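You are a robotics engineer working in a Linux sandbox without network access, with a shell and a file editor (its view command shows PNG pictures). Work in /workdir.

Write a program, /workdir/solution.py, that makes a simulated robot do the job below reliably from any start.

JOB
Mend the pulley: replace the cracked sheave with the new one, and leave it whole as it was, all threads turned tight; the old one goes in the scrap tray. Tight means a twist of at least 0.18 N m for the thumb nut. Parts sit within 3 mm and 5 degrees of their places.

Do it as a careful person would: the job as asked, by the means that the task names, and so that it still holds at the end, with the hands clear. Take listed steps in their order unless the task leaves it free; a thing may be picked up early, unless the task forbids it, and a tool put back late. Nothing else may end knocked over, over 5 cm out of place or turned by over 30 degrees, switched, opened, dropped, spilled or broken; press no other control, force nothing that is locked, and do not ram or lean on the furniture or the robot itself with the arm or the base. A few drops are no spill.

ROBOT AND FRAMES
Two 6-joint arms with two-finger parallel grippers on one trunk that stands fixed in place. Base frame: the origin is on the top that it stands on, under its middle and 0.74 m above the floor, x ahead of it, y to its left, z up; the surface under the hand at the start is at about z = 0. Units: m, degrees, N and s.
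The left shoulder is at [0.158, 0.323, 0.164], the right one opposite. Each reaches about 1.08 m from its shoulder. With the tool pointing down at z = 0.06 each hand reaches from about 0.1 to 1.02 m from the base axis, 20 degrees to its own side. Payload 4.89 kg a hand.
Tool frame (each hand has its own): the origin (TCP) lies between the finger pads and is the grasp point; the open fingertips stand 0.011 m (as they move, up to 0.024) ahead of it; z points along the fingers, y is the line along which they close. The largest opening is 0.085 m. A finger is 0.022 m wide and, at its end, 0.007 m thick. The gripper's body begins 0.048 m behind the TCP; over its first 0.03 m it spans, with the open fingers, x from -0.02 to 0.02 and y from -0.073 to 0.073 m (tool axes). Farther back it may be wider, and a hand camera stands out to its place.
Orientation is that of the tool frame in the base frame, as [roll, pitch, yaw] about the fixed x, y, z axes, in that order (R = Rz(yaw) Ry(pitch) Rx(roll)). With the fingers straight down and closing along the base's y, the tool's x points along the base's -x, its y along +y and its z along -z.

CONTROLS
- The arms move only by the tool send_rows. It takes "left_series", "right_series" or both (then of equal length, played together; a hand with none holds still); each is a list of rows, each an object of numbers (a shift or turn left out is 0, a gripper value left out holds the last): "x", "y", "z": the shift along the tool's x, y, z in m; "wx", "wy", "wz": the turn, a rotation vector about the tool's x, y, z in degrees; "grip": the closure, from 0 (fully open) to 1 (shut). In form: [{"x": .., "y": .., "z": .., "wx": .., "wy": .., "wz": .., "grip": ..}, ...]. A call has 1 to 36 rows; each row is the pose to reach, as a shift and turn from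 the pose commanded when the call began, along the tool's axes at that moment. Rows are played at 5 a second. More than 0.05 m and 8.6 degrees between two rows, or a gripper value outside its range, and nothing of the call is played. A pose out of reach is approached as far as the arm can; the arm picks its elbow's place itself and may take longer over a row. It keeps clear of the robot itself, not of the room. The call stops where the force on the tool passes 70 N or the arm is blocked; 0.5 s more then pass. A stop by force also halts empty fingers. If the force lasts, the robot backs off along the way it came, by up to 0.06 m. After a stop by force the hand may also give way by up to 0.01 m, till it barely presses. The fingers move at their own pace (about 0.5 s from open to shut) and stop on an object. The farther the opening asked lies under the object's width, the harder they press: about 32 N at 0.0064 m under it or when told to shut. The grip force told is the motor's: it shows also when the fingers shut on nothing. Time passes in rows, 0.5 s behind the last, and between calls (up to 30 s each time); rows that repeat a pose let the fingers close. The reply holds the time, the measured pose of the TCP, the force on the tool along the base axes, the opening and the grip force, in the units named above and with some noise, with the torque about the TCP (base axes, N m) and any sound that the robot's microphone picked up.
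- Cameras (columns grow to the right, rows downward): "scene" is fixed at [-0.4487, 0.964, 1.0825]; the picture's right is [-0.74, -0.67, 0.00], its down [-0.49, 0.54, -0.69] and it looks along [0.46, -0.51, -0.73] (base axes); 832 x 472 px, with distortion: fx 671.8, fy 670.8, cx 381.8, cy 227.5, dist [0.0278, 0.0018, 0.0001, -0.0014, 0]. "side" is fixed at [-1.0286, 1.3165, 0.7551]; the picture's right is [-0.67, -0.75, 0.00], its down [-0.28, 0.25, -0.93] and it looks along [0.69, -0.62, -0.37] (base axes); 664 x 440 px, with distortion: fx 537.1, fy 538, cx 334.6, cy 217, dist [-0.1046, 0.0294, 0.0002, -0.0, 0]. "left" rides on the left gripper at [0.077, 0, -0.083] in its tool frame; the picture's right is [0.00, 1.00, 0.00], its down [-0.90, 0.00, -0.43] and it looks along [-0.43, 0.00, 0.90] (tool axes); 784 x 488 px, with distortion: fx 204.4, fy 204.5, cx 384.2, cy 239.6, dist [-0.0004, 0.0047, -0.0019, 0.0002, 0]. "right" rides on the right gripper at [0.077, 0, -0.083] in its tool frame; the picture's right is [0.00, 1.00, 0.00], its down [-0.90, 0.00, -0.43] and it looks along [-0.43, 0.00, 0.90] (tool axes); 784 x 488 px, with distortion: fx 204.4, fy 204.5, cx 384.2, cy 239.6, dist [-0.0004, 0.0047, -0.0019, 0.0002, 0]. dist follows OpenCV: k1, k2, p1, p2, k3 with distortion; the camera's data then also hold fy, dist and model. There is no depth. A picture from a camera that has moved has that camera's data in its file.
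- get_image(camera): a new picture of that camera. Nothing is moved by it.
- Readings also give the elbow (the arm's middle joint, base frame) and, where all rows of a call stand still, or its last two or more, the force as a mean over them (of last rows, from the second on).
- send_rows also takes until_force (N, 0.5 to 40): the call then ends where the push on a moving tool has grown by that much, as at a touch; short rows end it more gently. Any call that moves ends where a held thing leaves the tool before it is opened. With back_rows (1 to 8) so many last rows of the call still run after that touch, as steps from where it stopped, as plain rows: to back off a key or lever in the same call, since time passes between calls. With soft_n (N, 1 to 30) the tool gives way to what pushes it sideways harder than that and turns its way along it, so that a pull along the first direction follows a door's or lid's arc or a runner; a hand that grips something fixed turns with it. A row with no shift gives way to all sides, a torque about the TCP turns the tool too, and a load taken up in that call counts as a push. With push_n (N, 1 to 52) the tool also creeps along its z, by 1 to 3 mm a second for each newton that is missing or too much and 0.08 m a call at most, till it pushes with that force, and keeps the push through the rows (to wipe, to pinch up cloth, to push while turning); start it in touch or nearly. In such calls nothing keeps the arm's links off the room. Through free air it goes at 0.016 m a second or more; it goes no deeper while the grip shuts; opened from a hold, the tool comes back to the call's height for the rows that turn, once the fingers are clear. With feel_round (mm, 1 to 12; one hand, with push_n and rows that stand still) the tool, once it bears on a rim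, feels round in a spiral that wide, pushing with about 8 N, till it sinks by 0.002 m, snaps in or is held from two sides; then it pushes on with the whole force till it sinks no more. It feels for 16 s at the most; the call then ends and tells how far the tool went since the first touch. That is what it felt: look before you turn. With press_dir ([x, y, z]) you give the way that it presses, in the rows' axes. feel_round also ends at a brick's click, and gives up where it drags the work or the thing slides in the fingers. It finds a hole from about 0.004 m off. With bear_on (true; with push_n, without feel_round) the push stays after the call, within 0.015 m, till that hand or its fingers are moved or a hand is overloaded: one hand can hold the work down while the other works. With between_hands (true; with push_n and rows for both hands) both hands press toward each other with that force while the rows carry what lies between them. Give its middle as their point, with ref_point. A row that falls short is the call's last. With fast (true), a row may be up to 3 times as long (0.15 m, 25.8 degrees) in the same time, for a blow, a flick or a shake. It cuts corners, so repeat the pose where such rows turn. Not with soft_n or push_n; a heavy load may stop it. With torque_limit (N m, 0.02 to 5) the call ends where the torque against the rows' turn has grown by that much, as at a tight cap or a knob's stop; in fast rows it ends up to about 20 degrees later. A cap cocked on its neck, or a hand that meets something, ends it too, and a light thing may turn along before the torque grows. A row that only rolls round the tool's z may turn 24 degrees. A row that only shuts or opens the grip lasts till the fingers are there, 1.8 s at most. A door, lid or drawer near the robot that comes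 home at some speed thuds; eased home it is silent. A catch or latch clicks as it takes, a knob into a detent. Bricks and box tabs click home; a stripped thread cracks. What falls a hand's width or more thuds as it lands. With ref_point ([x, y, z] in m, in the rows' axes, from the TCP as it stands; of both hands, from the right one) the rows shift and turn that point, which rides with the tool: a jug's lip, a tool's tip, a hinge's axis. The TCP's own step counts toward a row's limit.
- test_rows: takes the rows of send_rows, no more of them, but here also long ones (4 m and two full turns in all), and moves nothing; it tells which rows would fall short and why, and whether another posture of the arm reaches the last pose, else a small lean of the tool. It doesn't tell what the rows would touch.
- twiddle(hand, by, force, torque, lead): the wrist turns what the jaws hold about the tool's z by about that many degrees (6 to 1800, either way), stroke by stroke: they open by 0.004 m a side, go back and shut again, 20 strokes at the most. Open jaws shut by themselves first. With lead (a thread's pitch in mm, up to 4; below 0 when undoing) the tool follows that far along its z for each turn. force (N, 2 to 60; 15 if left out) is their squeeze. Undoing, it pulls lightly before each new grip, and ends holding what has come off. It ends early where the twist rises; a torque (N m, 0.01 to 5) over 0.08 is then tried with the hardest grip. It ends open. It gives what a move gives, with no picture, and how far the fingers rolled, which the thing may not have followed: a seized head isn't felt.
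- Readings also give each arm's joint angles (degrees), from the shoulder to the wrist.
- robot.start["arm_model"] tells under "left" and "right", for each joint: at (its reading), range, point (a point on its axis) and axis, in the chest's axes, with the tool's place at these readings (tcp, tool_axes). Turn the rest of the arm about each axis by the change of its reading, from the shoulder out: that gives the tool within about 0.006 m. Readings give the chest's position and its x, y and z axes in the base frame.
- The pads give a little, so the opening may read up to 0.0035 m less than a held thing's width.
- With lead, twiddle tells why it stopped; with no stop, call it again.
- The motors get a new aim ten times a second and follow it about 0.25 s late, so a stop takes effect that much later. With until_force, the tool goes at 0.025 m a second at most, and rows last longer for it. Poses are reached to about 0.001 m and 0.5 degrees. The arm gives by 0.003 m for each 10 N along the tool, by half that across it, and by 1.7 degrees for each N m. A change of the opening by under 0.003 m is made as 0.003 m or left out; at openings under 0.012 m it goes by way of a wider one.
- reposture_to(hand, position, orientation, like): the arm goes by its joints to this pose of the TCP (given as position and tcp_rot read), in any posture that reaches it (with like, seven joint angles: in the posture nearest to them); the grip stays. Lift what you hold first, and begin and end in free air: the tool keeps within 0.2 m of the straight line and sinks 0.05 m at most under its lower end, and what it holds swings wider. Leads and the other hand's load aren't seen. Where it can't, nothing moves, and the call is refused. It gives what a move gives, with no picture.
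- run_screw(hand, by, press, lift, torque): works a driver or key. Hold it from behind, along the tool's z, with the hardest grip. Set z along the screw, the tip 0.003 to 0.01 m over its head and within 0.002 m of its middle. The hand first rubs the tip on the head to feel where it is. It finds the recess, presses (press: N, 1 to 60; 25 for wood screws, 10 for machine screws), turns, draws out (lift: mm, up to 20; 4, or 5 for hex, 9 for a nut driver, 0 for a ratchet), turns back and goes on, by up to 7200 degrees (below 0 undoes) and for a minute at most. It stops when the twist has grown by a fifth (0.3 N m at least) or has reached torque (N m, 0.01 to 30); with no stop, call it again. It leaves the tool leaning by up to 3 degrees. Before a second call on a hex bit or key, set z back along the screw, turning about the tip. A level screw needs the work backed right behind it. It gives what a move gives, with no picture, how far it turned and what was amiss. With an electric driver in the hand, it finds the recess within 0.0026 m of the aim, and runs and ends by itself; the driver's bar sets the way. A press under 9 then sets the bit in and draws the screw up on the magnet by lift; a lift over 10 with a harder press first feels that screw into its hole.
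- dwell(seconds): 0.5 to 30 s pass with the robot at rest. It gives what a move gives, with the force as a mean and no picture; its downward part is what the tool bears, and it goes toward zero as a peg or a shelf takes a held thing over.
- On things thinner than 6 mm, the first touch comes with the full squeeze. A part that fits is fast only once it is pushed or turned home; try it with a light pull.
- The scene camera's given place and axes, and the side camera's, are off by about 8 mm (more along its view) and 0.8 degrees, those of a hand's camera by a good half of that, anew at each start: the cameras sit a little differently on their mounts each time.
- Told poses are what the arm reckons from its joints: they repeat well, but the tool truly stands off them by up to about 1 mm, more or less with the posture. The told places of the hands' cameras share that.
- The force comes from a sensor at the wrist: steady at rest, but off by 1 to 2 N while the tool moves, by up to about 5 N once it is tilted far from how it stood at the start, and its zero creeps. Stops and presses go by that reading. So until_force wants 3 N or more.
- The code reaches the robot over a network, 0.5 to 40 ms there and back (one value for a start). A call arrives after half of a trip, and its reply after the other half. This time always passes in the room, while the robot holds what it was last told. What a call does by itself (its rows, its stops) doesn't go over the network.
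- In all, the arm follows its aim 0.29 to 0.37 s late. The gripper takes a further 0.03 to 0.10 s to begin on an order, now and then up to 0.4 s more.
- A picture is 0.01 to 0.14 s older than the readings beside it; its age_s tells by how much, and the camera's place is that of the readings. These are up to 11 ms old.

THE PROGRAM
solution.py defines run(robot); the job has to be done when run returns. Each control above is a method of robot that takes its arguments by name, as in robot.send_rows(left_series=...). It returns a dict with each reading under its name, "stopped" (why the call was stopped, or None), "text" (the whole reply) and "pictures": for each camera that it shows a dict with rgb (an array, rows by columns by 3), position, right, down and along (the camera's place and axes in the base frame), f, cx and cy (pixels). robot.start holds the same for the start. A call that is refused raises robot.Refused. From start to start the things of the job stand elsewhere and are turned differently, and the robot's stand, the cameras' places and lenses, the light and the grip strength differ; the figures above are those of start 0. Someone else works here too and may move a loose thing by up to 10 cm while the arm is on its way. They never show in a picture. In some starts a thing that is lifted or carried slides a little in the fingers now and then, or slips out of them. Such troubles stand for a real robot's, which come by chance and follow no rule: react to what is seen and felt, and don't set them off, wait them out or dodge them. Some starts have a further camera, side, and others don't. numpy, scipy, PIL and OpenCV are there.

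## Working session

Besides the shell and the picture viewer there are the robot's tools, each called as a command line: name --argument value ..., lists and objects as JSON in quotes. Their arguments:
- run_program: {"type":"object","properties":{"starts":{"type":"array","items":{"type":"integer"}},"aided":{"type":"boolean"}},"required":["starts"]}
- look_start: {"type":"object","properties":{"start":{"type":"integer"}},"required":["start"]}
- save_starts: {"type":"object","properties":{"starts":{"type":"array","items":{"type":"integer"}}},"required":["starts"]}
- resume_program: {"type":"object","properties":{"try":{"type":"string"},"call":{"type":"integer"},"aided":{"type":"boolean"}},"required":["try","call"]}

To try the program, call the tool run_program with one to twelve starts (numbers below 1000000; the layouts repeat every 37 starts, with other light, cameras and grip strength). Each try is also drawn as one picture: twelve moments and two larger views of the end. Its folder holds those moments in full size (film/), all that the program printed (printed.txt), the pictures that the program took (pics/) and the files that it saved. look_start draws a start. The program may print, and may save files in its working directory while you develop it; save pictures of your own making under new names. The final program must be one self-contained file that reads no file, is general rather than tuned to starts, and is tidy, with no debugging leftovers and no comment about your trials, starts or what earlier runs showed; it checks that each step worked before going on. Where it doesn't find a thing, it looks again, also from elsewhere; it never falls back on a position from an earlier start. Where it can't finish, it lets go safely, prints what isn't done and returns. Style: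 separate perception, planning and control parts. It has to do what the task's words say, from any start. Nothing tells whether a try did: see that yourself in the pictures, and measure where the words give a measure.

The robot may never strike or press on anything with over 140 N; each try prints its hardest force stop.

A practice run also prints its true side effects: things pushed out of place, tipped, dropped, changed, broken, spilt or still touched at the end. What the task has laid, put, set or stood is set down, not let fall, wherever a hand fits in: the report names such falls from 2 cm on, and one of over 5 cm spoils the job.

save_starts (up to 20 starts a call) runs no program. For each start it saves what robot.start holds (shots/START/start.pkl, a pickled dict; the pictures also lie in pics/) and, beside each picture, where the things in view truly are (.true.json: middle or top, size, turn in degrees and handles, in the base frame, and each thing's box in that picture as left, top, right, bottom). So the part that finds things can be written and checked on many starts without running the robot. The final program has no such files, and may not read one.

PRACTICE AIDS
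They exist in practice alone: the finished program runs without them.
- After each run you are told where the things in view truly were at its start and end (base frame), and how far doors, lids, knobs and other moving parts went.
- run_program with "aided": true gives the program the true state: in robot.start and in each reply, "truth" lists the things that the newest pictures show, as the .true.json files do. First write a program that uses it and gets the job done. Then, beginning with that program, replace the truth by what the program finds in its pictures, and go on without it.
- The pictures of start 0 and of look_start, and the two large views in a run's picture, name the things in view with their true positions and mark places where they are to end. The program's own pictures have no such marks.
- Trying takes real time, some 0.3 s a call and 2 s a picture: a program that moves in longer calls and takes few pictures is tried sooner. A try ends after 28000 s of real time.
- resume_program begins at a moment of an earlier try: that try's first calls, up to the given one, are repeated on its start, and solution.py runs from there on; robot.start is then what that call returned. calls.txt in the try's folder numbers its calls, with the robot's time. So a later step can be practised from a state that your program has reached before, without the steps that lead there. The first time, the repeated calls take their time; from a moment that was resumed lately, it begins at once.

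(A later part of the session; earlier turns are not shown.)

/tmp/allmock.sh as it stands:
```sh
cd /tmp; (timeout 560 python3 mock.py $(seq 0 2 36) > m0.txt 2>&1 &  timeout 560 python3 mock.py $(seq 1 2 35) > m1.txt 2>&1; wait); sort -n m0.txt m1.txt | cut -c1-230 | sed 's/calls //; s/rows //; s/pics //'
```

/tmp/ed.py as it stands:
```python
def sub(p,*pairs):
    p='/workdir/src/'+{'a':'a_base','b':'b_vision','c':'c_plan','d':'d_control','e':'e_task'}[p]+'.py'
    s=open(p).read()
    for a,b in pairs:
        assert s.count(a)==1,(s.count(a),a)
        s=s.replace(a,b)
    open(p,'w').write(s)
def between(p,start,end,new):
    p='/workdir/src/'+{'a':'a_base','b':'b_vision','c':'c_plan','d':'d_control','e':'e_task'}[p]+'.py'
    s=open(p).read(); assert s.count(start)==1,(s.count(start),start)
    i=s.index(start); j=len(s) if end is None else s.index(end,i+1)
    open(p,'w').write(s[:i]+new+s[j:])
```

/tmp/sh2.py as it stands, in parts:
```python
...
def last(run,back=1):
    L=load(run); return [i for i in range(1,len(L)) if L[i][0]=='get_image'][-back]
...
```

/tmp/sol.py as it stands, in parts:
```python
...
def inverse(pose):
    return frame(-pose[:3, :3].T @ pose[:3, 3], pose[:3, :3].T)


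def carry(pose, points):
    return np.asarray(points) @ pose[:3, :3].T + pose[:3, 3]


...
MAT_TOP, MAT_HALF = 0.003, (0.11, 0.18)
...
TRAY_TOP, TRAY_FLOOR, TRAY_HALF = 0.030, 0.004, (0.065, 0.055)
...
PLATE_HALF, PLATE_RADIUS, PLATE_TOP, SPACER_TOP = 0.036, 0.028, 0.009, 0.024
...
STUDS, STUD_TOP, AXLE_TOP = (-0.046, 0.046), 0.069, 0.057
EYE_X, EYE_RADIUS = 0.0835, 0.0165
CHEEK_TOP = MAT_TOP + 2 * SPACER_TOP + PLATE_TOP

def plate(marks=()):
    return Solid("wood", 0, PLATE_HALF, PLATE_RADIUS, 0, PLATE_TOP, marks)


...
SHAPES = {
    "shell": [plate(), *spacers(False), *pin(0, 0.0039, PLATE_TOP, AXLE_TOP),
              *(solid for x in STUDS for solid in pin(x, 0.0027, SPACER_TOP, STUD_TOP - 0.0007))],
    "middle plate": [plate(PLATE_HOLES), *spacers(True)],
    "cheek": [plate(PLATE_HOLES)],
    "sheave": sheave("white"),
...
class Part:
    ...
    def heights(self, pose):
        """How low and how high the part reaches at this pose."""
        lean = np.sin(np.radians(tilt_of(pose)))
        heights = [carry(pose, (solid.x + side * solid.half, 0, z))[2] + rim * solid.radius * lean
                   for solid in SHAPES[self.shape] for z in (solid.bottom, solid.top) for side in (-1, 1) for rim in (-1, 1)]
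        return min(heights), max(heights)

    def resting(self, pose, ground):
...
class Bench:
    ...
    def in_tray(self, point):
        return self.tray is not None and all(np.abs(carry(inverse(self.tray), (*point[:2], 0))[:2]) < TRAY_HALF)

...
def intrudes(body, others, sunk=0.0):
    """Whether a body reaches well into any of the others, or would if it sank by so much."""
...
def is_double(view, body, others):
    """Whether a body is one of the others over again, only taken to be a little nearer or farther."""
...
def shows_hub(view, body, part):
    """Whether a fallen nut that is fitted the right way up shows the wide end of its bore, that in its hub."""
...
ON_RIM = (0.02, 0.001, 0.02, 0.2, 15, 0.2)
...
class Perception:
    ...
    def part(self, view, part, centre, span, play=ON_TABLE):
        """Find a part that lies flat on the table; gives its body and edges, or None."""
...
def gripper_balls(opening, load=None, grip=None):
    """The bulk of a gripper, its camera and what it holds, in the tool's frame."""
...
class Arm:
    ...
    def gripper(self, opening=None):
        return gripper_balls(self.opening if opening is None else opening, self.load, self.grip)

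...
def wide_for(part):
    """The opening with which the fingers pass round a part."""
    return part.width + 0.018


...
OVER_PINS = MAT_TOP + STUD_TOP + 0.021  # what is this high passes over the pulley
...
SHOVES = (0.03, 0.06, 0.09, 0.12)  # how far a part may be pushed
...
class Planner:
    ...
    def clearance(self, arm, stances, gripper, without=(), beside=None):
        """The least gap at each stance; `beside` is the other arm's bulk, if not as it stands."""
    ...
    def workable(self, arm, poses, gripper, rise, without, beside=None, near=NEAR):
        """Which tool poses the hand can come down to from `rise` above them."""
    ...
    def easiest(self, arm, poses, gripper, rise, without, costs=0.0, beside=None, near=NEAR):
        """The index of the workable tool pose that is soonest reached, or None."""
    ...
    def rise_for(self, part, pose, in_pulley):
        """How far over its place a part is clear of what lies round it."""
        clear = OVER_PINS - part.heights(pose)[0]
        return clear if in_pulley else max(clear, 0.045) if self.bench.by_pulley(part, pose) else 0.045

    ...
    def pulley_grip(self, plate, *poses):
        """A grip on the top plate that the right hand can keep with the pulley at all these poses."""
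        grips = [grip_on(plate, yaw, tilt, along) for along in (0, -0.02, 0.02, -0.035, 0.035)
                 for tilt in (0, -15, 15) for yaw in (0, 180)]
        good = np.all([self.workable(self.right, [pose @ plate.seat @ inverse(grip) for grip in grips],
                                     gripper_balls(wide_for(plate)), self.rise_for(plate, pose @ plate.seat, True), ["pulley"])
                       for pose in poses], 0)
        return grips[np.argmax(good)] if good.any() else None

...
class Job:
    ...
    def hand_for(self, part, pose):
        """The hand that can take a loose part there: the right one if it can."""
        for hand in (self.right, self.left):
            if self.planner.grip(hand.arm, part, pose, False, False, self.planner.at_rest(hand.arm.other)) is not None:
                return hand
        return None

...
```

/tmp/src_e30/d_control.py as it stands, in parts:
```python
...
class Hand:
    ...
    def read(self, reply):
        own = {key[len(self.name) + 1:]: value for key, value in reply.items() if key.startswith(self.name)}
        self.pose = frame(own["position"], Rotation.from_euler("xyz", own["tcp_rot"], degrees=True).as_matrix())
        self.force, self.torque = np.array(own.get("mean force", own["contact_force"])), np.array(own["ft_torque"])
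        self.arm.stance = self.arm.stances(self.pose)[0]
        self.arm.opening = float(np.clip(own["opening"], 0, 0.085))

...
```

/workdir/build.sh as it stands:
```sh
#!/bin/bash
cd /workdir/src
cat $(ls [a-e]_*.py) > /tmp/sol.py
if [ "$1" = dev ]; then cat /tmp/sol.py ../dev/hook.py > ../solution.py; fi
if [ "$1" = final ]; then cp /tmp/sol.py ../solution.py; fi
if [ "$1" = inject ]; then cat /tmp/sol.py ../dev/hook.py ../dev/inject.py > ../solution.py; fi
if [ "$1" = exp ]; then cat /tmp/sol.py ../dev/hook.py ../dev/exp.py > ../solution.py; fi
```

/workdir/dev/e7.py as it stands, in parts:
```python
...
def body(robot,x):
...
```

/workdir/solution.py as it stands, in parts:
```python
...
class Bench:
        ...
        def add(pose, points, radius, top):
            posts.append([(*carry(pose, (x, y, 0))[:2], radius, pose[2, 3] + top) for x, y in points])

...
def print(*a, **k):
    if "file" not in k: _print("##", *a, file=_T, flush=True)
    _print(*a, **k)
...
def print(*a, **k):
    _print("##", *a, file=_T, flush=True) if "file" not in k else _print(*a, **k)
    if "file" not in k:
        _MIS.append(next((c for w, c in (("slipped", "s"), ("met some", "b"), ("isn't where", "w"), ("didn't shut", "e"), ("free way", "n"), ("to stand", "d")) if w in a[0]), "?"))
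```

View /tmp/v/last.png

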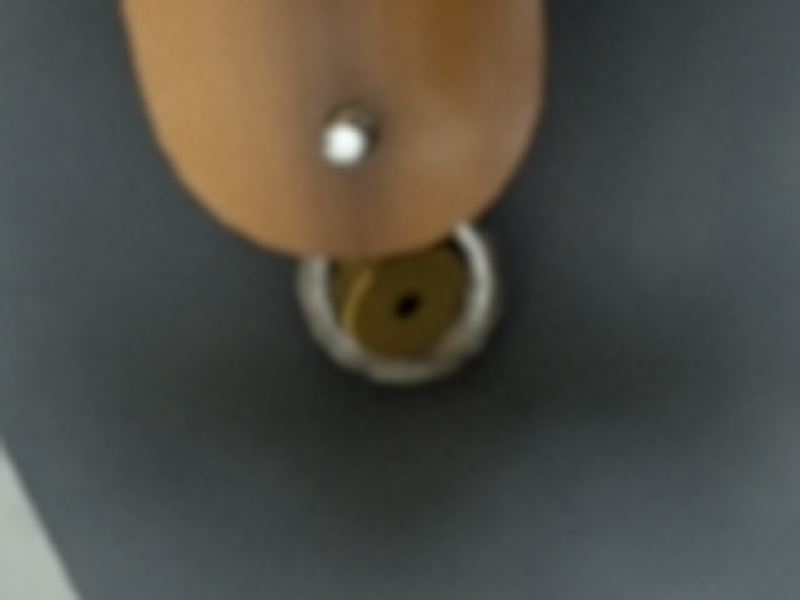

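```bash
cd /workdir; cat src/d_control.py; ./build.sh final; awk 'length>130' solution.py | wc -l; awk 'length>120' solution.py | wc -l; python3 - <<'E'
import ast,re,collections
src=open('/workdir/solution.py').read(); tree=ast.parse(src)
words=collections.Counter(re.findall(r'[A-Za-z_]\w*',src))
names=set()
for n in ast.walk(tree):
    if isinstance(n,(ast.FunctionDef,ast.ClassDef)): names.add(n.name)
    if isinstance(n,ast.Name) and isinstance(n.ctx,ast.Store): names.add(n.id)
    if isinstance(n,ast.Attribute) and isinstance(n.ctx,ast.Store): names.add(n.attr)
    if isinstance(n,ast.alias): names.add((n.asname or n.name).split('.')[0])
    if isinstance(n,ast.arg): names.add(n.arg)
print('once:',[n for n in names if words[n]<2])
for f in ast.walk(tree):
    if isinstance(f,ast.FunctionDef):
        st={n.id for n in ast.walk(f) if isinstance(n,ast.Name) and isinstance(n.ctx,ast.Store)}|{a.arg for a in f.args.args}
        ld={n.id for n in ast.walk(f) if isinstance(n,ast.Name) and isinstance(n.ctx,ast.Load)}
        if st-ld-{'_','self'}: print(f.name,st-ld-{'_','self'})
E
grep -n "open(\|truth\|pickle\|debug\|start [0-9]" solution.py
```

```text
# ======================================================================================
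# Control
# ======================================================================================

class Mishap(Trouble):
    """Something went wrong that another look and another try may put right."""


class NoWay(Mishap):
    """No free way was found; nothing has moved."""


class InTheWay(Mishap):
    """A hand has met something near a pose that wasn't known to be there."""

    def __init__(self, text, hand, pose):
        super().__init__(text)
        self.hand, self.pose = hand, pose


def ladder(*stretches):
    """Depths that go down by stretches, each given as its length and its longest step."""
    depths = [0.0]
    for length, step in stretches:
        if length > 0:
            depths += list(depths[-1] + np.linspace(0, length, int(np.ceil(length / step)) + 1)[1:])
    return depths[1:]


class Hand:
    """Moves one arm, and keeps its model up to date with the readings."""

    def __init__(self, robot, name):
        self.robot, self.name, self.arm = robot, name, Arm(name, robot.start)
        self.mount = Body("camera", CAMERA_MOUNT, (0.004, 0.004, 0.004, 0.5, 0.5, 0.5))
        self.calibrated = False
        self.read(robot.start)
        self.aim, self.came_from = self.pose, None

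    def read(self, reply):
        own = {key[len(self.name) + 1:]: value for key, value in reply.items() if key.startswith(self.name)}
        self.pose = frame(own["position"], Rotation.from_euler("xyz", own["tcp_rot"], degrees=True).as_matrix())
        self.force, self.torque = np.array(own.get("mean force", own["contact_force"])), np.array(own["ft_torque"])
        self.arm.stance = self.arm.stances(self.pose)[0]
        self.arm.opening = float(np.clip(own["opening"], 0, 0.085))

    def look(self):
        picture = self.robot.get_image(camera=self.name)["pictures"][self.name]
        return View(picture, self.pose, self.mount, self.arm.opening)

    def send(self, rows, opening=None, **options):
        """Play rows of shift and turn in degrees; True if the call was stopped."""
        series = [dict(zip(("x", "y", "z", "wx", "wy", "wz"), map(float, row))) for row in rows]
        if opening is not None:
            series[0]["grip"] = float(np.clip(1 - opening / 0.085, 0, 1))
        try:
            reply = self.robot.send_rows(**{f"{self.name}_series": series}, **options)
        except self.robot.Refused as refusal:
            raise Mishap(f"a move of the {self.name} hand was refused: {refusal}") from refusal
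        self.read(reply)
        # The commanded pose isn't told; it is reckoned, and drawn toward the measured one.
        lag = inverse(self.pose) @ self.aim @ twist(np.append(rows[-1][:3], np.radians(rows[-1][3:])))
        short = any("out of reach" in key for key in reply)
        kept = 0.0 if short or reply["stopped"] else 0.65
        self.aim = self.pose @ twist(kept * np.append(lag[:3, 3], Rotation.from_matrix(lag[:3, :3]).as_rotvec()))
        if self.arm.load is not None and not self.spans(self.arm.load):
            raise Mishap(f"the {self.arm.load.name} slipped from the fingers")
        if short:
            self.arm.caution = min(self.arm.caution + 0.007, 0.021)
            raise Mishap(f"the {self.name} hand fell short")
        return bool(reply["stopped"])

    def play(self, poses, opening=None, **options):
        """Go through these poses in one call; True if it was stopped."""
        changes = [inverse(self.aim) @ pose for pose in poses]
        rows = [np.append(c[:3, 3], Rotation.from_matrix(c[:3, :3]).as_rotvec(degrees=True)) for c in changes]
        return self.send(rows, opening, **options)

    def go(self, stance, opening=None, pace=0.04, **options):
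        """Go straight to a stance through free air."""
        self.came_from = self.arm.stances(self.aim)[0]
        poses = self.arm.solve(self.arm.steps(self.came_from, stance, pace, 7.5)).tool
        for batch in np.array_split(poses, len(poses) // 22 + 1):
            if self.play(batch, opening, **options) or np.linalg.norm(self.pose[:3, 3] - batch[-1][:3, 3]) > 0.008:
                raise InTheWay(f"the {self.name} hand was stopped on its way", self, self.pose)
        self.came_from = None

    def retreat(self):
        """Go back some of the way, if the last one wasn't gone to its end."""
        if self.came_from is not None:
            here = self.arm.stance
            self.go(here + min(1.0, 0.06 / (effort(here, self.came_from) + 1e-6)) * (self.came_from - here))

    def slide(self, pose, pace=0.02, **options):
        self.go(self.arm.stances(pose)[0], None, pace, **options)

    def rise(self, by, pace=0.015):
        if by > 0:
            self.slide(shifted(self.aim, by * UP), pace)

    def lower(self, depths, force):
        """Go down through these depths till something is touched; True if so."""
        return self.play([shifted(self.aim, -depth * UP) for depth in depths], until_force=force)

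    def wait(self):
        """Stand still, for a steady reading of the force."""
        self.send(np.zeros((3, 6)))

    def spans(self, part):
        return -0.0045 < self.arm.opening - part.width < 0.003

    def shut_on(self, part):
        """Shut the fingers; True if they stop at the part's width."""
        self.send(np.zeros((1, 6)), 0.0)
        return self.spans(part)

    def open_to(self, opening):
        self.arm.load = self.arm.grip = None
        self.send(np.zeros((1, 6)), opening)

    def roll_to(self, roll, pitch=0.0, step=23.5, **options):
        """Roll the last joint to an angle; gives the clockwise turn made.

        On a thread the hand follows its pitch and bears down, so that the work doesn't turn along.
        """
        before = self.arm.stance[5]
        degrees = self.arm.side * (roll - before)
        shares = np.linspace(0, 1, int(abs(degrees) / step) + 2)
        rows = np.outer(shares, (0, 0, pitch * degrees / 360, 0, 0, degrees))
        self.send(np.vstack([rows + (0, 0, 0.0018, 0, 0, 0), rows[-1]]) if pitch else rows[1:], **options)
        return self.arm.side * (self.arm.stance[5] - before)

    def is_anchored(self):
        """Whether what the fingers hold resists a light pull upward."""
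        self.wait()
        before = self.force[2]
        self.play([shifted(self.aim, 0.002 * UP)] * 4)
        anchored = self.force[2] - before < -1.8
        if anchored:
            self.play([shifted(self.aim, -0.002 * UP)])
        return anchored

    def swing(self, centre, degrees):
        """Turn the tool about the upright through a point."""
        angles = np.linspace(0, degrees, int(abs(degrees) / 6) + 2)[1:]
        if self.play([swung(self.aim, centre, angle) for angle in (*angles, degrees)]):
            raise Mishap(f"the {self.name} hand was stopped in its turn")

    def twist_about(self, centre):
        """The torque on the tool about the upright through a point."""
        return self.torque[2] + np.cross(self.pose[:3, 3] - centre, self.force)[2]
2
32
once: []
```

```bash
cd /workdir; bash /tmp/allmock.sh >/dev/null 2>&1; cat /tmp/m0.txt /tmp/m1.txt | awk '{print $2}' | sort | uniq -c
```

```text
     37 ok
```

```bash
cd /workdir; awk 'length>124 {print FILENAME": "FNR": "$0}' src/*.py
```

```text
src/a_base.py: 201:                    for solid in SHAPES[self.shape] for z in (solid.bottom, solid.top) for side in (-1, 1) for rim in (-1, 1)]
src/a_base.py: 269:             add(self.pulley, [(end * EYE_X, 0) for end in (-1, 1) if end * self.eye_side > -1.5], EYE_RADIUS + 0.003, PLATE_TOP - 0.001)
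src/a_base.py: 278:             rim = [np.multiply(TRAY_HALF, point) for t in np.linspace(-1, 1, 12) for point in ((t, -1), (t, 1), (-1, t), (1, t))]
src/b_vision.py: 599:             if (not -0.006 < afloat < (0.08 if propped else 0.012) or intrudes(body, others) or is_double(view, body, others)
src/c_plan.py: 126:         return np.hstack([posture.trunk + self.KEPT_OFF, np.hstack([posture.forearm, posture.wrist]) + (0, 0, 0, 0.008), hand])
src/c_plan.py: 246:         self.feet = np.array([(*arm.shoulder[:2], z, radius) for arm in arms for z, radius in ((0.02, 0.091), (0.064, 0.101))])
src/c_plan.py: 355:         gaps = np.array([self.clearance(arm, arm.stance + share * changes, arm.gripper()) for share in np.linspace(0, 1, 5)])
src/c_plan.py: 455:         kinds = [*itertools.product([True], [[part]], SHOVES), *itertools.product([False], ([part], bench.parts), SHOVES[:0:-1])]
src/c_plan.py: 535:             places += [(cost, x, y, MAT_TOP * on, yaw) for cost, (x, y, _), on in zip(costs[free], spots[free], on_mat[free])]
src/c_plan.py: 559:         best = self.easiest(arm, [p @ inverse(arm.grip) for p in poses], arm.gripper(opening), 0.045, ["lid"], np.array(costs))
src/c_plan.py: 608:         return (self.workable(self.right, poses, gripper_balls(wide_for(plate)), OVER_PINS - PLATE_TOP, ["pulley"], beside).any()
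src/c_plan.py: 617:                                      gripper_balls(wide_for(plate)), self.rise_for(plate, pose @ plate.seat, True), ["pulley"])
src/e_task.py: 298:         if place == "tray" and part.place == "loose" and self.bench.in_tray(part.pose[:2, 3]) and not self.hand_for(part, part.pose):
```

```bash
cd /tmp; cat > e37.py <<'E'
from ed import *
sub('a',('''        heights = [carry(pose, (solid.x + side * solid.half, 0, z))[2] + rim * solid.radius * lean
                   for solid in SHAPES[self.shape] for z in (solid.bottom, solid.top) for side in (-1, 1) for rim in (-1, 1)]
''','''        heights = [carry(pose, (solid.x + side * solid.half, 0, z))[2] + rim * solid.radius * lean
                   for solid in SHAPES[self.shape] for z in (solid.bottom, solid.top)
                   for side in (-1, 1) for rim in (-1, 1)]
'''),
('''            add(self.pulley, [(end * EYE_X, 0) for end in (-1, 1) if end * self.eye_side > -1.5], EYE_RADIUS + 0.003, PLATE_TOP - 0.001)
''','''            eyes = [(end * EYE_X, 0) for end in (-1, 1) if end * self.eye_side > -1.5]
            add(self.pulley, eyes, EYE_RADIUS + 0.003, EYE_TOP)
'''),
("EYE_X, EYE_RADIUS = 0.0835, 0.0165\n","EYE_X, EYE_RADIUS, EYE_TOP = 0.0835, 0.0165, 0.0075\n"),
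('''            rim = [np.multiply(TRAY_HALF, point) for t in np.linspace(-1, 1, 12) for point in ((t, -1), (t, 1), (-1, t), (1, t))]
            add(self.tray, rim, 0.005, TRAY_TOP)
''','''            rim = [point for t in np.linspace(-1, 1, 12) for point in ((t, -1), (t, 1), (-1, t), (1, t))]
            add(self.tray, np.multiply(rim, TRAY_HALF), 0.005, TRAY_TOP)
'''))
sub('b',('''            if (not -0.006 < afloat < (0.08 if propped else 0.012) or intrudes(body, others) or is_double(view, body, others)
                    or exposed < 0.45 or play is ON_RIM and body.support < 0.69 or shows_hub(view, body, part)):
''','''            if (not -0.006 < afloat < (0.08 if propped else 0.012) or intrudes(body, others)
                    or is_double(view, body, others) or exposed < 0.45 or shows_hub(view, body, part)
                    or play is ON_RIM and body.support < 0.69):
'''))
sub('c',('''        return np.hstack([posture.trunk + self.KEPT_OFF, np.hstack([posture.forearm, posture.wrist]) + (0, 0, 0, 0.008), hand])
''','''        slim = np.hstack([posture.forearm, posture.wrist])
        return np.hstack([posture.trunk + self.KEPT_OFF, slim + (0, 0, 0, 0.008), hand])
'''),
('''        self.feet = np.array([(*arm.shoulder[:2], z, radius) for arm in arms for z, radius in ((0.02, 0.091), (0.064, 0.101))])
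''','''        self.feet = np.array([(*arm.shoulder[:2], z, radius)
                              for arm in arms for z, radius in ((0.02, 0.091), (0.064, 0.101))])
'''),
('''        gaps = np.array([self.clearance(arm, arm.stance + share * changes, arm.gripper()) for share in np.linspace(0, 1, 5)])
''','''        gaps = np.array([self.clearance(arm, arm.stance + share * changes, arm.gripper())
                         for share in np.linspace(0, 1, 5)])
'''),
('''        kinds = [*itertools.product([True], [[part]], SHOVES), *itertools.product([False], ([part], bench.parts), SHOVES[:0:-1])]
''','''        kinds = [*itertools.product([True], [[part]], SHOVES),
                 *itertools.product([False], ([part], bench.parts), SHOVES[:0:-1])]
'''),
('''            places += [(cost, x, y, MAT_TOP * on, yaw) for cost, (x, y, _), on in zip(costs[free], spots[free], on_mat[free])]
''','''            places += [(cost, x, y, MAT_TOP * on, yaw)
                       for cost, (x, y, _), on in zip(costs[free], spots[free], on_mat[free])]
'''),
('''        best = self.easiest(arm, [p @ inverse(arm.grip) for p in poses], arm.gripper(opening), 0.045, ["lid"], np.array(costs))
''','''        tools = [pose @ inverse(arm.grip) for pose in poses]
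        best = self.easiest(arm, tools, arm.gripper(opening), 0.045, ["lid"], np.array(costs))
'''),
('''        return (self.workable(self.right, poses, gripper_balls(wide_for(plate)), OVER_PINS - PLATE_TOP, ["pulley"], beside).any()
''','''        gripper = gripper_balls(wide_for(plate))
        return (self.workable(self.right, poses, gripper, OVER_PINS - PLATE_TOP, ["pulley"], beside).any()
'''),
('''        good = np.all([self.workable(self.right, [pose @ plate.seat @ inverse(grip) for grip in grips],
                                     gripper_balls(wide_for(plate)), self.rise_for(plate, pose @ plate.seat, True), ["pulley"])
                       for pose in poses], 0)
''','''        gripper = gripper_balls(wide_for(plate))
        good = np.all([self.workable(self.right, [pose @ plate.seat @ inverse(grip) for grip in grips], gripper,
                                     self.rise_for(plate, pose @ plate.seat, True), ["pulley"]) for pose in poses], 0)
'''))
sub('e',('''        if place == "tray" and part.place == "loose" and self.bench.in_tray(part.pose[:2, 3]) and not self.hand_for(part, part.pose):
''','''        if (place == "tray" and part.place == "loose" and self.bench.in_tray(part.pose[:2, 3])
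                and not self.hand_for(part, part.pose)):
'''))
E
python3 e37.py; cd /workdir; ./build.sh final; python3 /tmp/mock.py 3 9 21; rm -rf /tmp/src_e37; cp -r src /tmp/src_e37; cmp solution.py /tmp/sol.py; wc solution.py
```

```text
3 ok calls 344 rows 2148 pics 34 cpu 6 | r:new(35) 9, r:fir 8, r:sec 10, r:out 15, r:upp 14, r:mid 20 
9 ok calls 331 rows 2062 pics 33 cpu 6 | r:fir 8, r:sec 8, r:out 14, r:upp 10, r:mid 19 
21 ok calls 342 rows 2172 pics 34 cpu 7 | r:new(15) 10, r:fir 8, r:sec 9, r:out 16, r:upp 21, r:mid 28 
  2497  15465 129496 solution.py
```

run_program --starts '[101,215,333,447,562,678,790,904,1018,1133]'

```text
start 101: the program ran to its end; ended at 831 s after 450 calls; force stops 0; side effects: none; picture: runs/035_start101/film.png
truly, at the start (base frame, m): pulley shell middle [0.241, 0.076, 0.037], turned -106.0 degrees; sheave middle [0.202, 0.399, 0.007], turned 39.0 degrees; middle plate middle [0.235, 0.056, 0.039], turned -106.0 degrees; sheave middle [0.235, 0.056, 0.043], turned -106.0 degrees; outer cheek middle [0.235, 0.056, 0.055], turned -106.0 degrees; thumb nut middle [0.248, 0.1, 0.066], turned -106.0 degrees; thumb nut middle [0.222, 0.012, 0.066], turned -106.0 degrees; cracked sheave middle [0.235, 0.056, 0.019], turned -106.0 degrees; leaflet middle [0.494, 0.109, 0.133], turned -86.0 degrees
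truly, at the end (base frame, m): pulley shell middle [0.24, 0.075, 0.037], turned -106.0 degrees; sheave middle [0.234, 0.056, 0.019], turned 142.0 degrees; middle plate middle [0.234, 0.056, 0.039], turned -106.0 degrees; outer cheek middle [0.234, 0.056, 0.055], turned -106.0 degrees; thumb nut middle [0.247, 0.1, 0.066], turned -172.0 degrees; thumb nut middle [0.222, 0.011, 0.066], turned -76.0 degrees; cracked sheave middle [0.232, -0.225, 0.011], turned 30.0 degrees; scrap top [0.217, -0.24, 0.004], turned -90.0 degrees; scrap tray middle [0.217, -0.24, 0.015], turned -90.0 degrees; leaflet middle [0.494, 0.109, 0.133], turned -86.0 degrees
The first thumb nut is tight: 0.34 N m.
The second thumb nut is tight: 0.34 N m.
The pulley is mended.

start 215: the program ran to its end; ended at 948 s after 519 calls; force stops 0; side effects: none; picture: runs/035_start215/film.png
truly, at the start (base frame, m): pulley shell middle [0.143, 0.17, 0.037], turned -77.0 degrees; sheave middle [-0.076, 0.44, 0.007], turned 96.0 degrees; middle plate middle [0.148, 0.15, 0.039], turned -77.0 degrees; sheave middle [0.148, 0.15, 0.043], turned -77.0 degrees; outer cheek middle [0.148, 0.15, 0.055], turned -77.0 degrees; thumb nut middle [0.137, 0.194, 0.066], turned -77.0 degrees; thumb nut middle [0.158, 0.105, 0.066], turned -77.0 degrees; cracked sheave middle [0.148, 0.15, 0.019], turned -77.0 degrees; scrap top [0.117, -0.14, 0.004], turned -90.0 degrees; leaflet middle [0.384, 0.123, 0.133], turned -87.0 degrees
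truly, at the end (base frame, m): pulley shell middle [0.142, 0.169, 0.037], turned -77.0 degrees; sheave middle [0.147, 0.149, 0.019], turned 159.0 degrees; middle plate middle [0.147, 0.149, 0.039], turned -77.0 degrees; sheave middle [0.147, 0.149, 0.043], turned -87.0 degrees; outer cheek middle [0.147, 0.149, 0.055], turned -77.0 degrees; thumb nut middle [0.137, 0.194, 0.066], turned 73.0 degrees; thumb nut middle [0.157, 0.104, 0.066], turned -150.0 degrees; cracked sheave middle [0.115, -0.119, 0.011], turned -86.0 degrees; scrap top [0.115, -0.141, 0.004], turned -89.0 degrees; scrap tray middle [0.115, -0.141, 0.015], turned -89.0 degrees; leaflet middle [0.384, 0.123, 0.133], turned -87.0 degrees
Mishap: the outer cheek slipped from the fingers.
Mishap: the lower sheave slipped from the fingers.
The first thumb nut is tight: 0.36 N m.
The second thumb nut is tight: 0.31 N m.
The pulley is mended.

start 333: the program ran to its end; ended at 914 s after 477 calls; force stops 0; side effects: none; picture: runs/035_start333/film.png
truly, at the start (base frame, m): pulley shell middle [0.12, 0.159, 0.037], turned -55.0 degrees; sheave middle [-0.051, 0.469, 0.007], turned 10.0 degrees; middle plate middle [0.132, 0.142, 0.039], turned -55.0 degrees; outer cheek middle [0.132, 0.142, 0.055], turned -55.0 degrees; thumb nut middle [0.105, 0.18, 0.066], turned -55.0 degrees; thumb nut middle [0.159, 0.105, 0.066], turned -55.0 degrees; scrap top [0.117, -0.14, 0.004], turned -90.0 degrees; leaflet middle [0.396, 0.212, 0.133], turned -89.0 degrees
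truly, at the end (base frame, m): pulley shell middle [0.12, 0.158, 0.037], turned -55.0 degrees; sheave middle [0.132, 0.142, 0.019], turned -156.0 degrees; middle plate middle [0.131, 0.142, 0.039], turned -55.0 degrees; sheave middle [0.132, 0.142, 0.043], turned -104.0 degrees; outer cheek middle [0.132, 0.141, 0.055], turned -55.0 degrees; thumb nut middle [0.105, 0.179, 0.066], turned 63.0 degrees; thumb nut middle [0.158, 0.104, 0.066], turned -78.0 degrees; cracked sheave middle [0.117, -0.121, 0.011], turned -60.0 degrees; scrap top [0.117, -0.14, 0.004], turned -90.0 degrees; scrap tray middle [0.117, -0.14, 0.015], turned -90.0 degrees
The first thumb nut is tight: 0.31 N m.
The second thumb nut is tight: 0.34 N m.
The pulley is mended.

start 447: the program ran to its end; ended at 849 s after 462 calls; force stops 0; side effects: none; picture: runs/035_start447/film.png
truly, at the start (base frame, m): pulley shell middle [0.323, 0.181, 0.037], turned -130.0 degrees; sheave middle [0.248, 0.43, 0.007], turned -39.0 degrees; middle plate middle [0.309, 0.165, 0.039], turned -130.0 degrees; sheave middle [0.309, 0.165, 0.043], turned -130.0 degrees; outer cheek middle [0.309, 0.165, 0.055], turned -130.0 degrees; thumb nut middle [0.339, 0.2, 0.066], turned -130.0 degrees; thumb nut middle [0.28, 0.13, 0.066], turned -130.0 degrees; cracked sheave middle [0.309, 0.165, 0.019], turned -130.0 degrees; scrap top [0.317, -0.14, 0.004], turned -90.0 degrees; leaflet middle [0.541, 0.036, 0.133], turned -95.0 degrees; scrap tray middle [0.317, -0.14, 0.015], turned -90.0 degrees
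truly, at the end (base frame, m): pulley shell middle [0.324, 0.183, 0.037], turned -129.0 degrees; sheave middle [0.311, 0.166, 0.043], turned -1.0 degrees; middle plate middle [0.311, 0.167, 0.039], turned -128.0 degrees; sheave middle [0.311, 0.167, 0.019], turned -157.0 degrees; outer cheek middle [0.311, 0.166, 0.055], turned -128.0 degrees; thumb nut middle [0.34, 0.202, 0.066], turned -77.0 degrees; thumb nut middle [0.282, 0.131, 0.066], turned 134.0 degrees; cracked sheave middle [0.316, -0.142, 0.011], turned -120.0 degrees; scrap top [0.317, -0.14, 0.004], turned -90.0 degrees; scrap tray middle [0.317, -0.14, 0.015], turned -90.0 degrees; leaflet middle [0.541, 0.036, 0.133], turned -95.0 degrees
Mishap: the outer cheek slipped from the fingers.
Mishap: the upper sheave didn't come to stand where it should.
Mishap: the upper sheave didn't come to stand where it should.
Mishap: the upper sheave didn't come to stand where it should.
The first thumb nut is tight: 0.28 N m.
The second thumb nut is tight: 0.27 N m.
The pulley is mended.

start 562: the program ran to its end; ended at 795 s after 443 calls; force stops 0; side effects: none; picture: runs/035_start562/film.png
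truly, at the start (base frame, m): pulley shell middle [0.3, 0.093, 0.037], turned -121.0 degrees; sheave middle [0.261, 0.428, 0.007], turned -118.0 degrees; middle plate middle [0.289, 0.075, 0.039], turned -121.0 degrees; sheave middle [0.289, 0.075, 0.043], turned -121.0 degrees; outer cheek middle [0.289, 0.075, 0.055], turned -121.0 degrees; thumb nut middle [0.313, 0.115, 0.066], turned -121.0 degrees; thumb nut middle [0.266, 0.036, 0.066], turned -121.0 degrees; cracked sheave middle [0.289, 0.075, 0.019], turned -121.0 degrees; scrap top [0.317, -0.14, 0.004], turned -90.0 degrees; leaflet middle [0.604, 0.228, 0.133], turned -91.0 degrees; scrap tray middle [0.317, -0.14, 0.015], turned -90.0 degrees
truly, at the end (base frame, m): pulley shell middle [0.301, 0.093, 0.037], turned -121.0 degrees; sheave middle [0.29, 0.075, 0.019], turned -167.0 degrees; middle plate middle [0.29, 0.075, 0.039], turned -121.0 degrees; outer cheek middle [0.29, 0.075, 0.055], turned -121.0 degrees; thumb nut middle [0.314, 0.114, 0.066], turned -41.0 degrees; thumb nut middle [0.266, 0.035, 0.066], turned 128.0 degrees; cracked sheave middle [0.318, -0.141, 0.011], turned -120.0 degrees; scrap top [0.317, -0.14, 0.004], turned -90.0 degrees; scrap tray middle [0.317, -0.14, 0.015], turned -90.0 degrees
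Mishap: the outer cheek slipped from the fingers.
Mishap: the outer cheek slipped from the fingers.
The first thumb nut is tight: 0.28 N m.
The second thumb nut is tight: 0.26 N m.
The pulley is mended.

start 678: the program ran to its end; ended at 786 s after 446 calls; force stops 0; side effects: none; picture: runs/035_start678/film.png
truly, at the start (base frame, m): pulley shell middle [0.194, 0.083, 0.037], turned -66.0 degrees; sheave middle [0.085, 0.276, 0.007], turned 1.0 degrees; middle plate middle [0.203, 0.064, 0.039], turned -66.0 degrees; sheave middle [0.203, 0.064, 0.043], turned -66.0 degrees; outer cheek middle [0.203, 0.064, 0.055], turned -66.0 degrees; thumb nut middle [0.184, 0.106, 0.066], turned -66.0 degrees; thumb nut middle [0.221, 0.022, 0.066], turned -66.0 degrees; cracked sheave middle [0.203, 0.064, 0.019], turned -66.0 degrees; scrap top [0.217, -0.19, 0.004], turned -90.0 degrees; leaflet middle [0.45, 0.121, 0.133], turned -90.0 degrees; scrap tray middle [0.217, -0.19, 0.015], turned -90.0 degrees
truly, at the end (base frame, m): pulley shell middle [0.194, 0.082, 0.037], turned -66.0 degrees; sheave middle [0.202, 0.063, 0.019], turned 156.0 degrees; middle plate middle [0.202, 0.064, 0.039], turned -65.0 degrees; outer cheek middle [0.203, 0.063, 0.055], turned -66.0 degrees; thumb nut middle [0.184, 0.105, 0.066], turned 110.0 degrees; thumb nut middle [0.221, 0.021, 0.066], turned -143.0 degrees; cracked sheave middle [0.219, -0.188, 0.011], turned -89.0 degrees; scrap top [0.217, -0.19, 0.004], turned -90.0 degrees; scrap tray middle [0.217, -0.19, 0.015], turned -90.0 degrees; leaflet middle [0.45, 0.121, 0.133], turned -90.0 degrees
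The first thumb nut is tight: 0.34 N m.
The second thumb nut is tight: 0.30 N m.
The pulley is mended.

start 790: the program ran to its end; ended at 878 s after 469 calls; force stops 0; side effects: none; picture: runs/035_start790/film.png
truly, at the start (base frame, m): pulley shell middle [0.175, 0.153, 0.037], turned -93.0 degrees; sheave middle [0.16, 0.522, 0.007], turned -55.0 degrees; middle plate middle [0.173, 0.133, 0.039], turned -93.0 degrees; sheave middle [0.173, 0.133, 0.043], turned -93.0 degrees; outer cheek middle [0.173, 0.133, 0.055], turned -93.0 degrees; thumb nut middle [0.176, 0.178, 0.066], turned -93.0 degrees; thumb nut middle [0.171, 0.087, 0.066], turned -93.0 degrees; cracked sheave middle [0.173, 0.133, 0.019], turned -93.0 degrees; scrap top [0.167, -0.14, 0.004], turned -90.0 degrees; leaflet middle [0.452, 0.19, 0.133], turned -93.0 degrees
truly, at the end (base frame, m): pulley shell middle [0.174, 0.153, 0.037], turned -94.0 degrees; sheave middle [0.173, 0.133, 0.019], turned 112.0 degrees; middle plate middle [0.173, 0.133, 0.039], turned -93.0 degrees; sheave middle [0.173, 0.133, 0.043], turned -83.0 degrees; outer cheek middle [0.173, 0.133, 0.055], turned -94.0 degrees; thumb nut middle [0.176, 0.179, 0.066], turned 21.0 degrees; thumb nut middle [0.17, 0.087, 0.066], turned -165.0 degrees; cracked sheave middle [0.167, -0.121, 0.011], turned -90.0 degrees; scrap top [0.167, -0.14, 0.004], turned -90.0 degrees; scrap tray middle [0.167, -0.14, 0.015], turned -90.0 degrees
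The first thumb nut is tight: 0.33 N m.
The second thumb nut is tight: 0.32 N m.
The pulley is mended.

start 904: the program ran to its end; ended at 837 s after 463 calls; force stops 0; side effects: none; picture: runs/035_start904/film.png
truly, at the start (base frame, m): pulley shell middle [0.327, 0.14, 0.037], turned -122.0 degrees; sheave middle [0.176, 0.366, 0.007], turned 149.0 degrees; middle plate middle [0.315, 0.122, 0.039], turned -122.0 degrees; sheave middle [0.315, 0.122, 0.043], turned -122.0 degrees; outer cheek middle [0.315, 0.122, 0.055], turned -122.0 degrees; thumb nut middle [0.34, 0.161, 0.066], turned -122.0 degrees; thumb nut middle [0.291, 0.084, 0.066], turned -122.0 degrees; cracked sheave middle [0.315, 0.122, 0.019], turned -122.0 degrees; scrap top [0.317, -0.14, 0.004], turned -90.0 degrees; leaflet middle [0.558, 0.124, 0.133], turned -92.0 degrees; scrap tray middle [0.317, -0.14, 0.015], turned -90.0 degrees
truly, at the end (base frame, m): pulley shell middle [0.326, 0.14, 0.037], turned -122.0 degrees; sheave middle [0.315, 0.123, 0.019], turned 75.0 degrees; middle plate middle [0.315, 0.123, 0.039], turned -122.0 degrees; sheave middle [0.315, 0.123, 0.043], turned -137.0 degrees; outer cheek middle [0.315, 0.123, 0.055], turned -123.0 degrees; thumb nut middle [0.34, 0.162, 0.066], turned -19.0 degrees; thumb nut middle [0.291, 0.084, 0.066], turned 137.0 degrees; cracked sheave middle [0.318, -0.14, 0.011], turned -120.0 degrees; scrap top [0.317, -0.14, 0.004], turned -90.0 degrees; scrap tray middle [0.317, -0.14, 0.015], turned -90.0 degrees
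The first thumb nut is tight: 0.27 N m.
The second thumb nut is tight: 0.26 N m.
The pulley is mended.

start 1018: the program ran to its end; ended at 825 s after 490 calls; force stops 0; side effects: none; picture: runs/035_start1018/film.png
truly, at the start (base frame, m): pulley shell middle [0.269, 0.157, 0.037], turned -41.0 degrees; sheave middle [0.258, 0.352, 0.007], turned 118.0 degrees; middle plate middle [0.285, 0.144, 0.039], turned -41.0 degrees; sheave middle [0.285, 0.144, 0.043], turned -41.0 degrees; outer cheek middle [0.285, 0.144, 0.055], turned -41.0 degrees; thumb nut middle [0.25, 0.174, 0.066], turned -41.0 degrees; thumb nut middle [0.32, 0.114, 0.066], turned -41.0 degrees; cracked sheave middle [0.285, 0.144, 0.019], turned -41.0 degrees; scrap top [0.267, -0.19, 0.004], turned -90.0 degrees; leaflet middle [0.561, 0.032, 0.133], turned -90.0 degrees
truly, at the end (base frame, m): pulley shell middle [0.27, 0.157, 0.037], turned -41.0 degrees; sheave middle [0.285, 0.143, 0.019], turned 168.0 degrees; middle plate middle [0.285, 0.143, 0.039], turned -41.0 degrees; sheave middle [0.285, 0.143, 0.043], turned -52.0 degrees; outer cheek middle [0.285, 0.143, 0.055], turned -40.0 degrees; thumb nut middle [0.25, 0.173, 0.066], turned -86.0 degrees; thumb nut middle [0.32, 0.113, 0.066], turned -82.0 degrees; cracked sheave middle [0.266, -0.189, 0.011], turned -90.0 degrees; scrap top [0.267, -0.19, 0.004], turned -90.0 degrees; scrap tray middle [0.267, -0.19, 0.015], turned -90.0 degrees; leaflet middle [0.561, 0.032, 0.133], turned -90.0 degrees
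The first thumb nut is tight: 0.30 N m.
The second thumb nut is tight: 0.27 N m.
The pulley is mended.

start 1133: the program ran to its end; ended at 805 s after 441 calls; force stops 0; side effects: none; picture: runs/035_start1133/film.png
truly, at the start (base frame, m): pulley shell middle [0.27, 0.185, 0.037], turned -54.0 degrees; sheave middle [0.314, 0.408, 0.007], turned -138.0 degrees; middle plate middle [0.282, 0.168, 0.039], turned -54.0 degrees; sheave middle [0.282, 0.168, 0.043], turned -54.0 degrees; outer cheek middle [0.282, 0.168, 0.055], turned -54.0 degrees; thumb nut middle [0.255, 0.205, 0.066], turned -54.0 degrees; thumb nut middle [0.309, 0.131, 0.066], turned -54.0 degrees; cracked sheave middle [0.282, 0.168, 0.019], turned -54.0 degrees; scrap top [0.267, -0.14, 0.004], turned -90.0 degrees; leaflet middle [0.542, 0.157, 0.133], turned -93.0 degrees; scrap tray middle [0.267, -0.14, 0.015], turned -90.0 degrees
truly, at the end (base frame, m): pulley shell middle [0.27, 0.184, 0.037], turned -54.0 degrees; sheave middle [0.283, 0.167, 0.019], turned -180.0 degrees; middle plate middle [0.282, 0.168, 0.039], turned -53.0 degrees; sheave middle [0.283, 0.167, 0.043], turned -53.0 degrees; outer cheek middle [0.283, 0.167, 0.055], turned -53.0 degrees; thumb nut middle [0.255, 0.204, 0.066], turned -36.0 degrees; thumb nut middle [0.309, 0.13, 0.066], turned -130.0 degrees; cracked sheave middle [0.267, -0.14, 0.011], turned -89.0 degrees; scrap top [0.267, -0.14, 0.004], turned -90.0 degrees; scrap tray middle [0.267, -0.14, 0.015], turned -90.0 degrees
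The first thumb nut is tight: 0.29 N m.
The second thumb nut is tight: 0.39 N m.
The pulley is mended.
```

View /workdir/runs/035_start447/film.png

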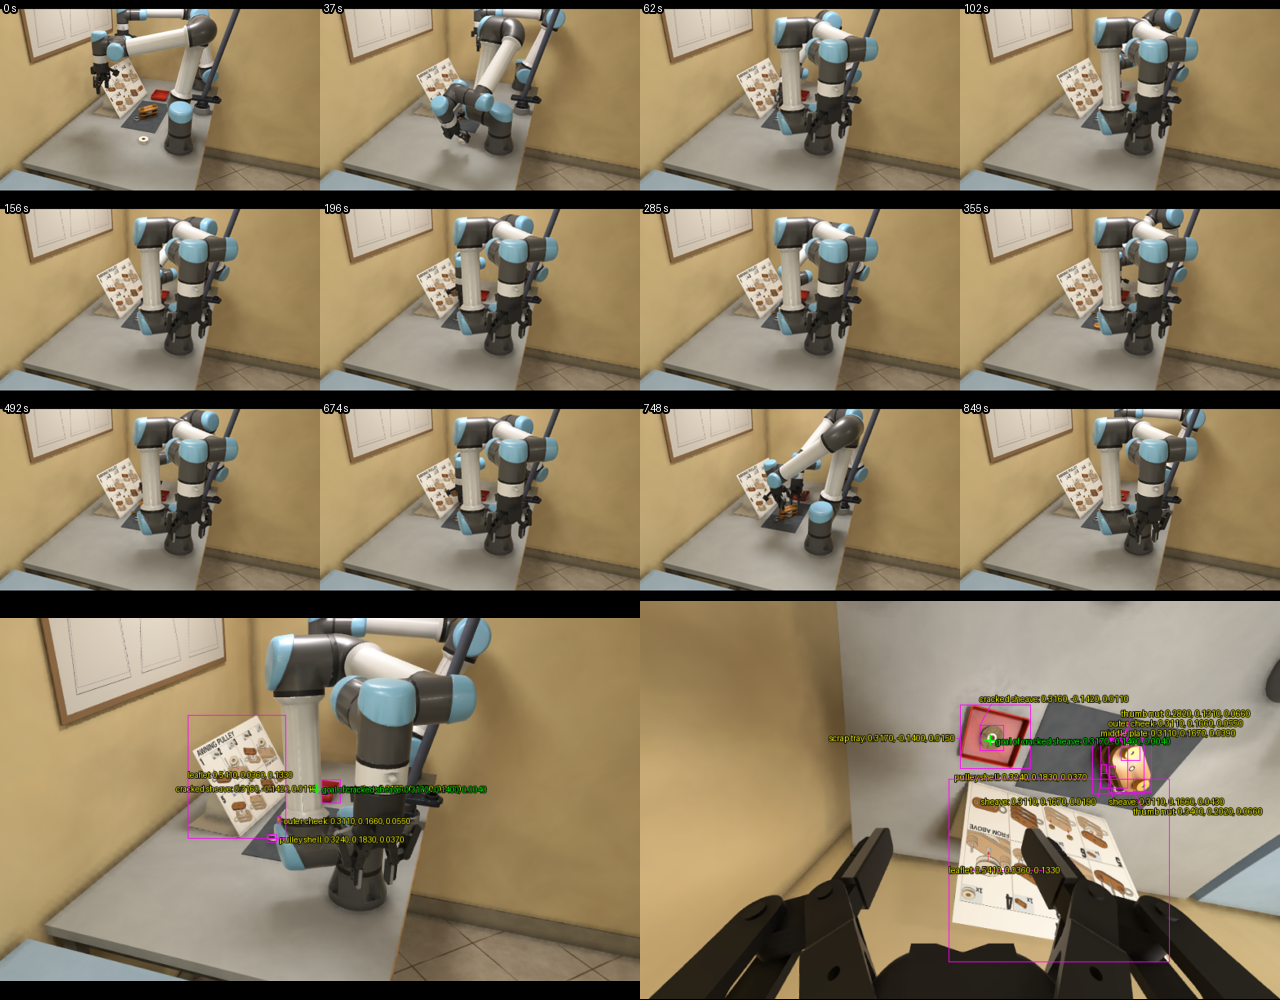

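```bash
cd /workdir/runs/035_start447; ls; ls pics | tr '\n' ' '; sed -n 150,215p calls.txt | cut -c1-220
```

```text
calls.txt
film
film.png
pics
printed.txt
solution.py
000_left.json 000_left.png 000_right.json 000_right.png 000_scene.json 000_scene.png 000_side.json 000_side.png 006_right.json 006_right.png 007_scene.json 007_scene.png 008_side.json 008_side.png 010_right.json 010_right.png 013_right.json 013_right.png 015_right.json 015_right.png 018_right.json 018_right.png 020_right.json 020_right.png 026_left.json 026_left.png 030_right.json 030_right.png 046_right.json 046_right.png 101_right.json 101_right.png 153_right.json 153_right.png 162_right.json 162_right.png 164_right.json 164_right.png 176_right.json 176_right.png 178_right.json 178_right.png 191_right.json 191_right.png 199_right.json 199_right.png 207_right.json 207_right.png 209_right.json 209_right.png 211_right.json 211_right.png 224_right.json 224_right.png 230_right.json 230_right.png 237_right.json 237_right.png 239_right.json 239_right.png 245_right.json 245_right.png 254_right.json 254_right.png 256_right.json 256_right.png 258_right.json 258_right.png 265_right.json 265_right.png 273_right.json 273_right.png 280_right.json 280_right.png 288_right.json 288_right.png 294_right.json 294_right.png 303_right.json 303_right.png 305_right.json 305_right.png 312_right.json 312_right.png 320_right.json 320_right.png 359_right.json 359_right.png 367_right.json 367_right.png 374_right.json 374_right.png 412_right.json 412_right.png 419_right.json 419_right.png 511_right.json 511_right.png 150 311.6 s send_rows
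151 313.1 s send_rows
152 314.1 s send_rows
153 317.0 s send_rows
154 317.9 s send_rows
155 318.7 s send_rows
156 319.6 s send_rows
157 321.6 s send_rows
158 321.6 s get_image
159 333.5 s send_rows
160 336.3 s send_rows
161 337.2 s send_rows
162 338.1 s send_rows
163 339.0 s send_rows
164 340.9 s send_rows
165 340.9 s get_image
166 348.4 s send_rows
167 351.2 s send_rows
168 352.3 s send_rows
169 353.8 s send_rows
170 354.9 s send_rows
171 356.3 s send_rows
172 356.3 s get_image
173 357.8 s send_rows
174 357.8 s get_image
175 360.7 s send_rows
176 360.7 s get_image
177 361.7 s send_rows
178 365.8 s send_rows
179 367.5 s send_rows
180 370.0 s send_rows
181 371.7 s send_rows
182 372.8 s send_rows
183 376.7 s send_rows
184 377.8 s send_rows
185 379.2 s send_rows
186 380.8 s send_rows
187 381.9 s send_rows
188 381.9 s get_image
189 382.9 s send_rows
190 387.8 s send_rows
191 389.5 s send_rows
192 392.4 s send_rows
193 395.1 s send_rows
194 395.1 s get_image
195 396.6 s send_rows
196 400.3 s send_rows
197 401.4 s send_rows
198 402.9 s send_rows
199 404.4 s send_rows
200 404.4 s get_image
201 406.4 s send_rows
202 406.4 s get_image
203 407.3 s send_rows
204 410.4 s send_rows
205 412.4 s send_rows
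206 414.2 s send_rows
207 416.0 s send_rows
208 416.0 s get_image
209 417.4 s send_rows
210 418.9 s send_rows
211 423.6 s send_rows
212 425.1 s send_rows
213 426.9 s send_rows
214 428.6 s send_rows
215 429.6 s send_rows
```

```bash
cd /workdir/runs/035_start447; python3 - <<'E'
import cv2,numpy as np
ims=[]
for n in (153,162,164,176,178,191,199,207,209,211,224,230):
    im=cv2.imread(f'pics/{n:03d}_right.png')[70:370,180:600].copy()
    cv2.putText(im,str(n),(5,20),0,0.7,(0,255,0),2); ims.append(im)
cv2.imwrite('/tmp/v/last.png',np.vstack([np.hstack(ims[k:k+3]) for k in range(0,12,3)]))
E
grep -n get_image calls.txt | sed -n 9,24p | tr '\n' ';'
```

```text
21:21 36.8 s get_image;24:24 45.0 s get_image;36:36 68.1 s get_image;80:80 163.8 s get_image;124:124 260.2 s get_image;132:132 272.9 s get_image;134:134 276.2 s get_image;144:144 301.1 s get_image;146:146 302.9 s get_image;158:158 321.6 s get_image;165:165 340.9 s get_image;172:172 356.3 s get_image;174:174 357.8 s get_image;176:176 360.7 s get_image;188:188 381.9 s get_image;194:194 395.1 s get_image;
```

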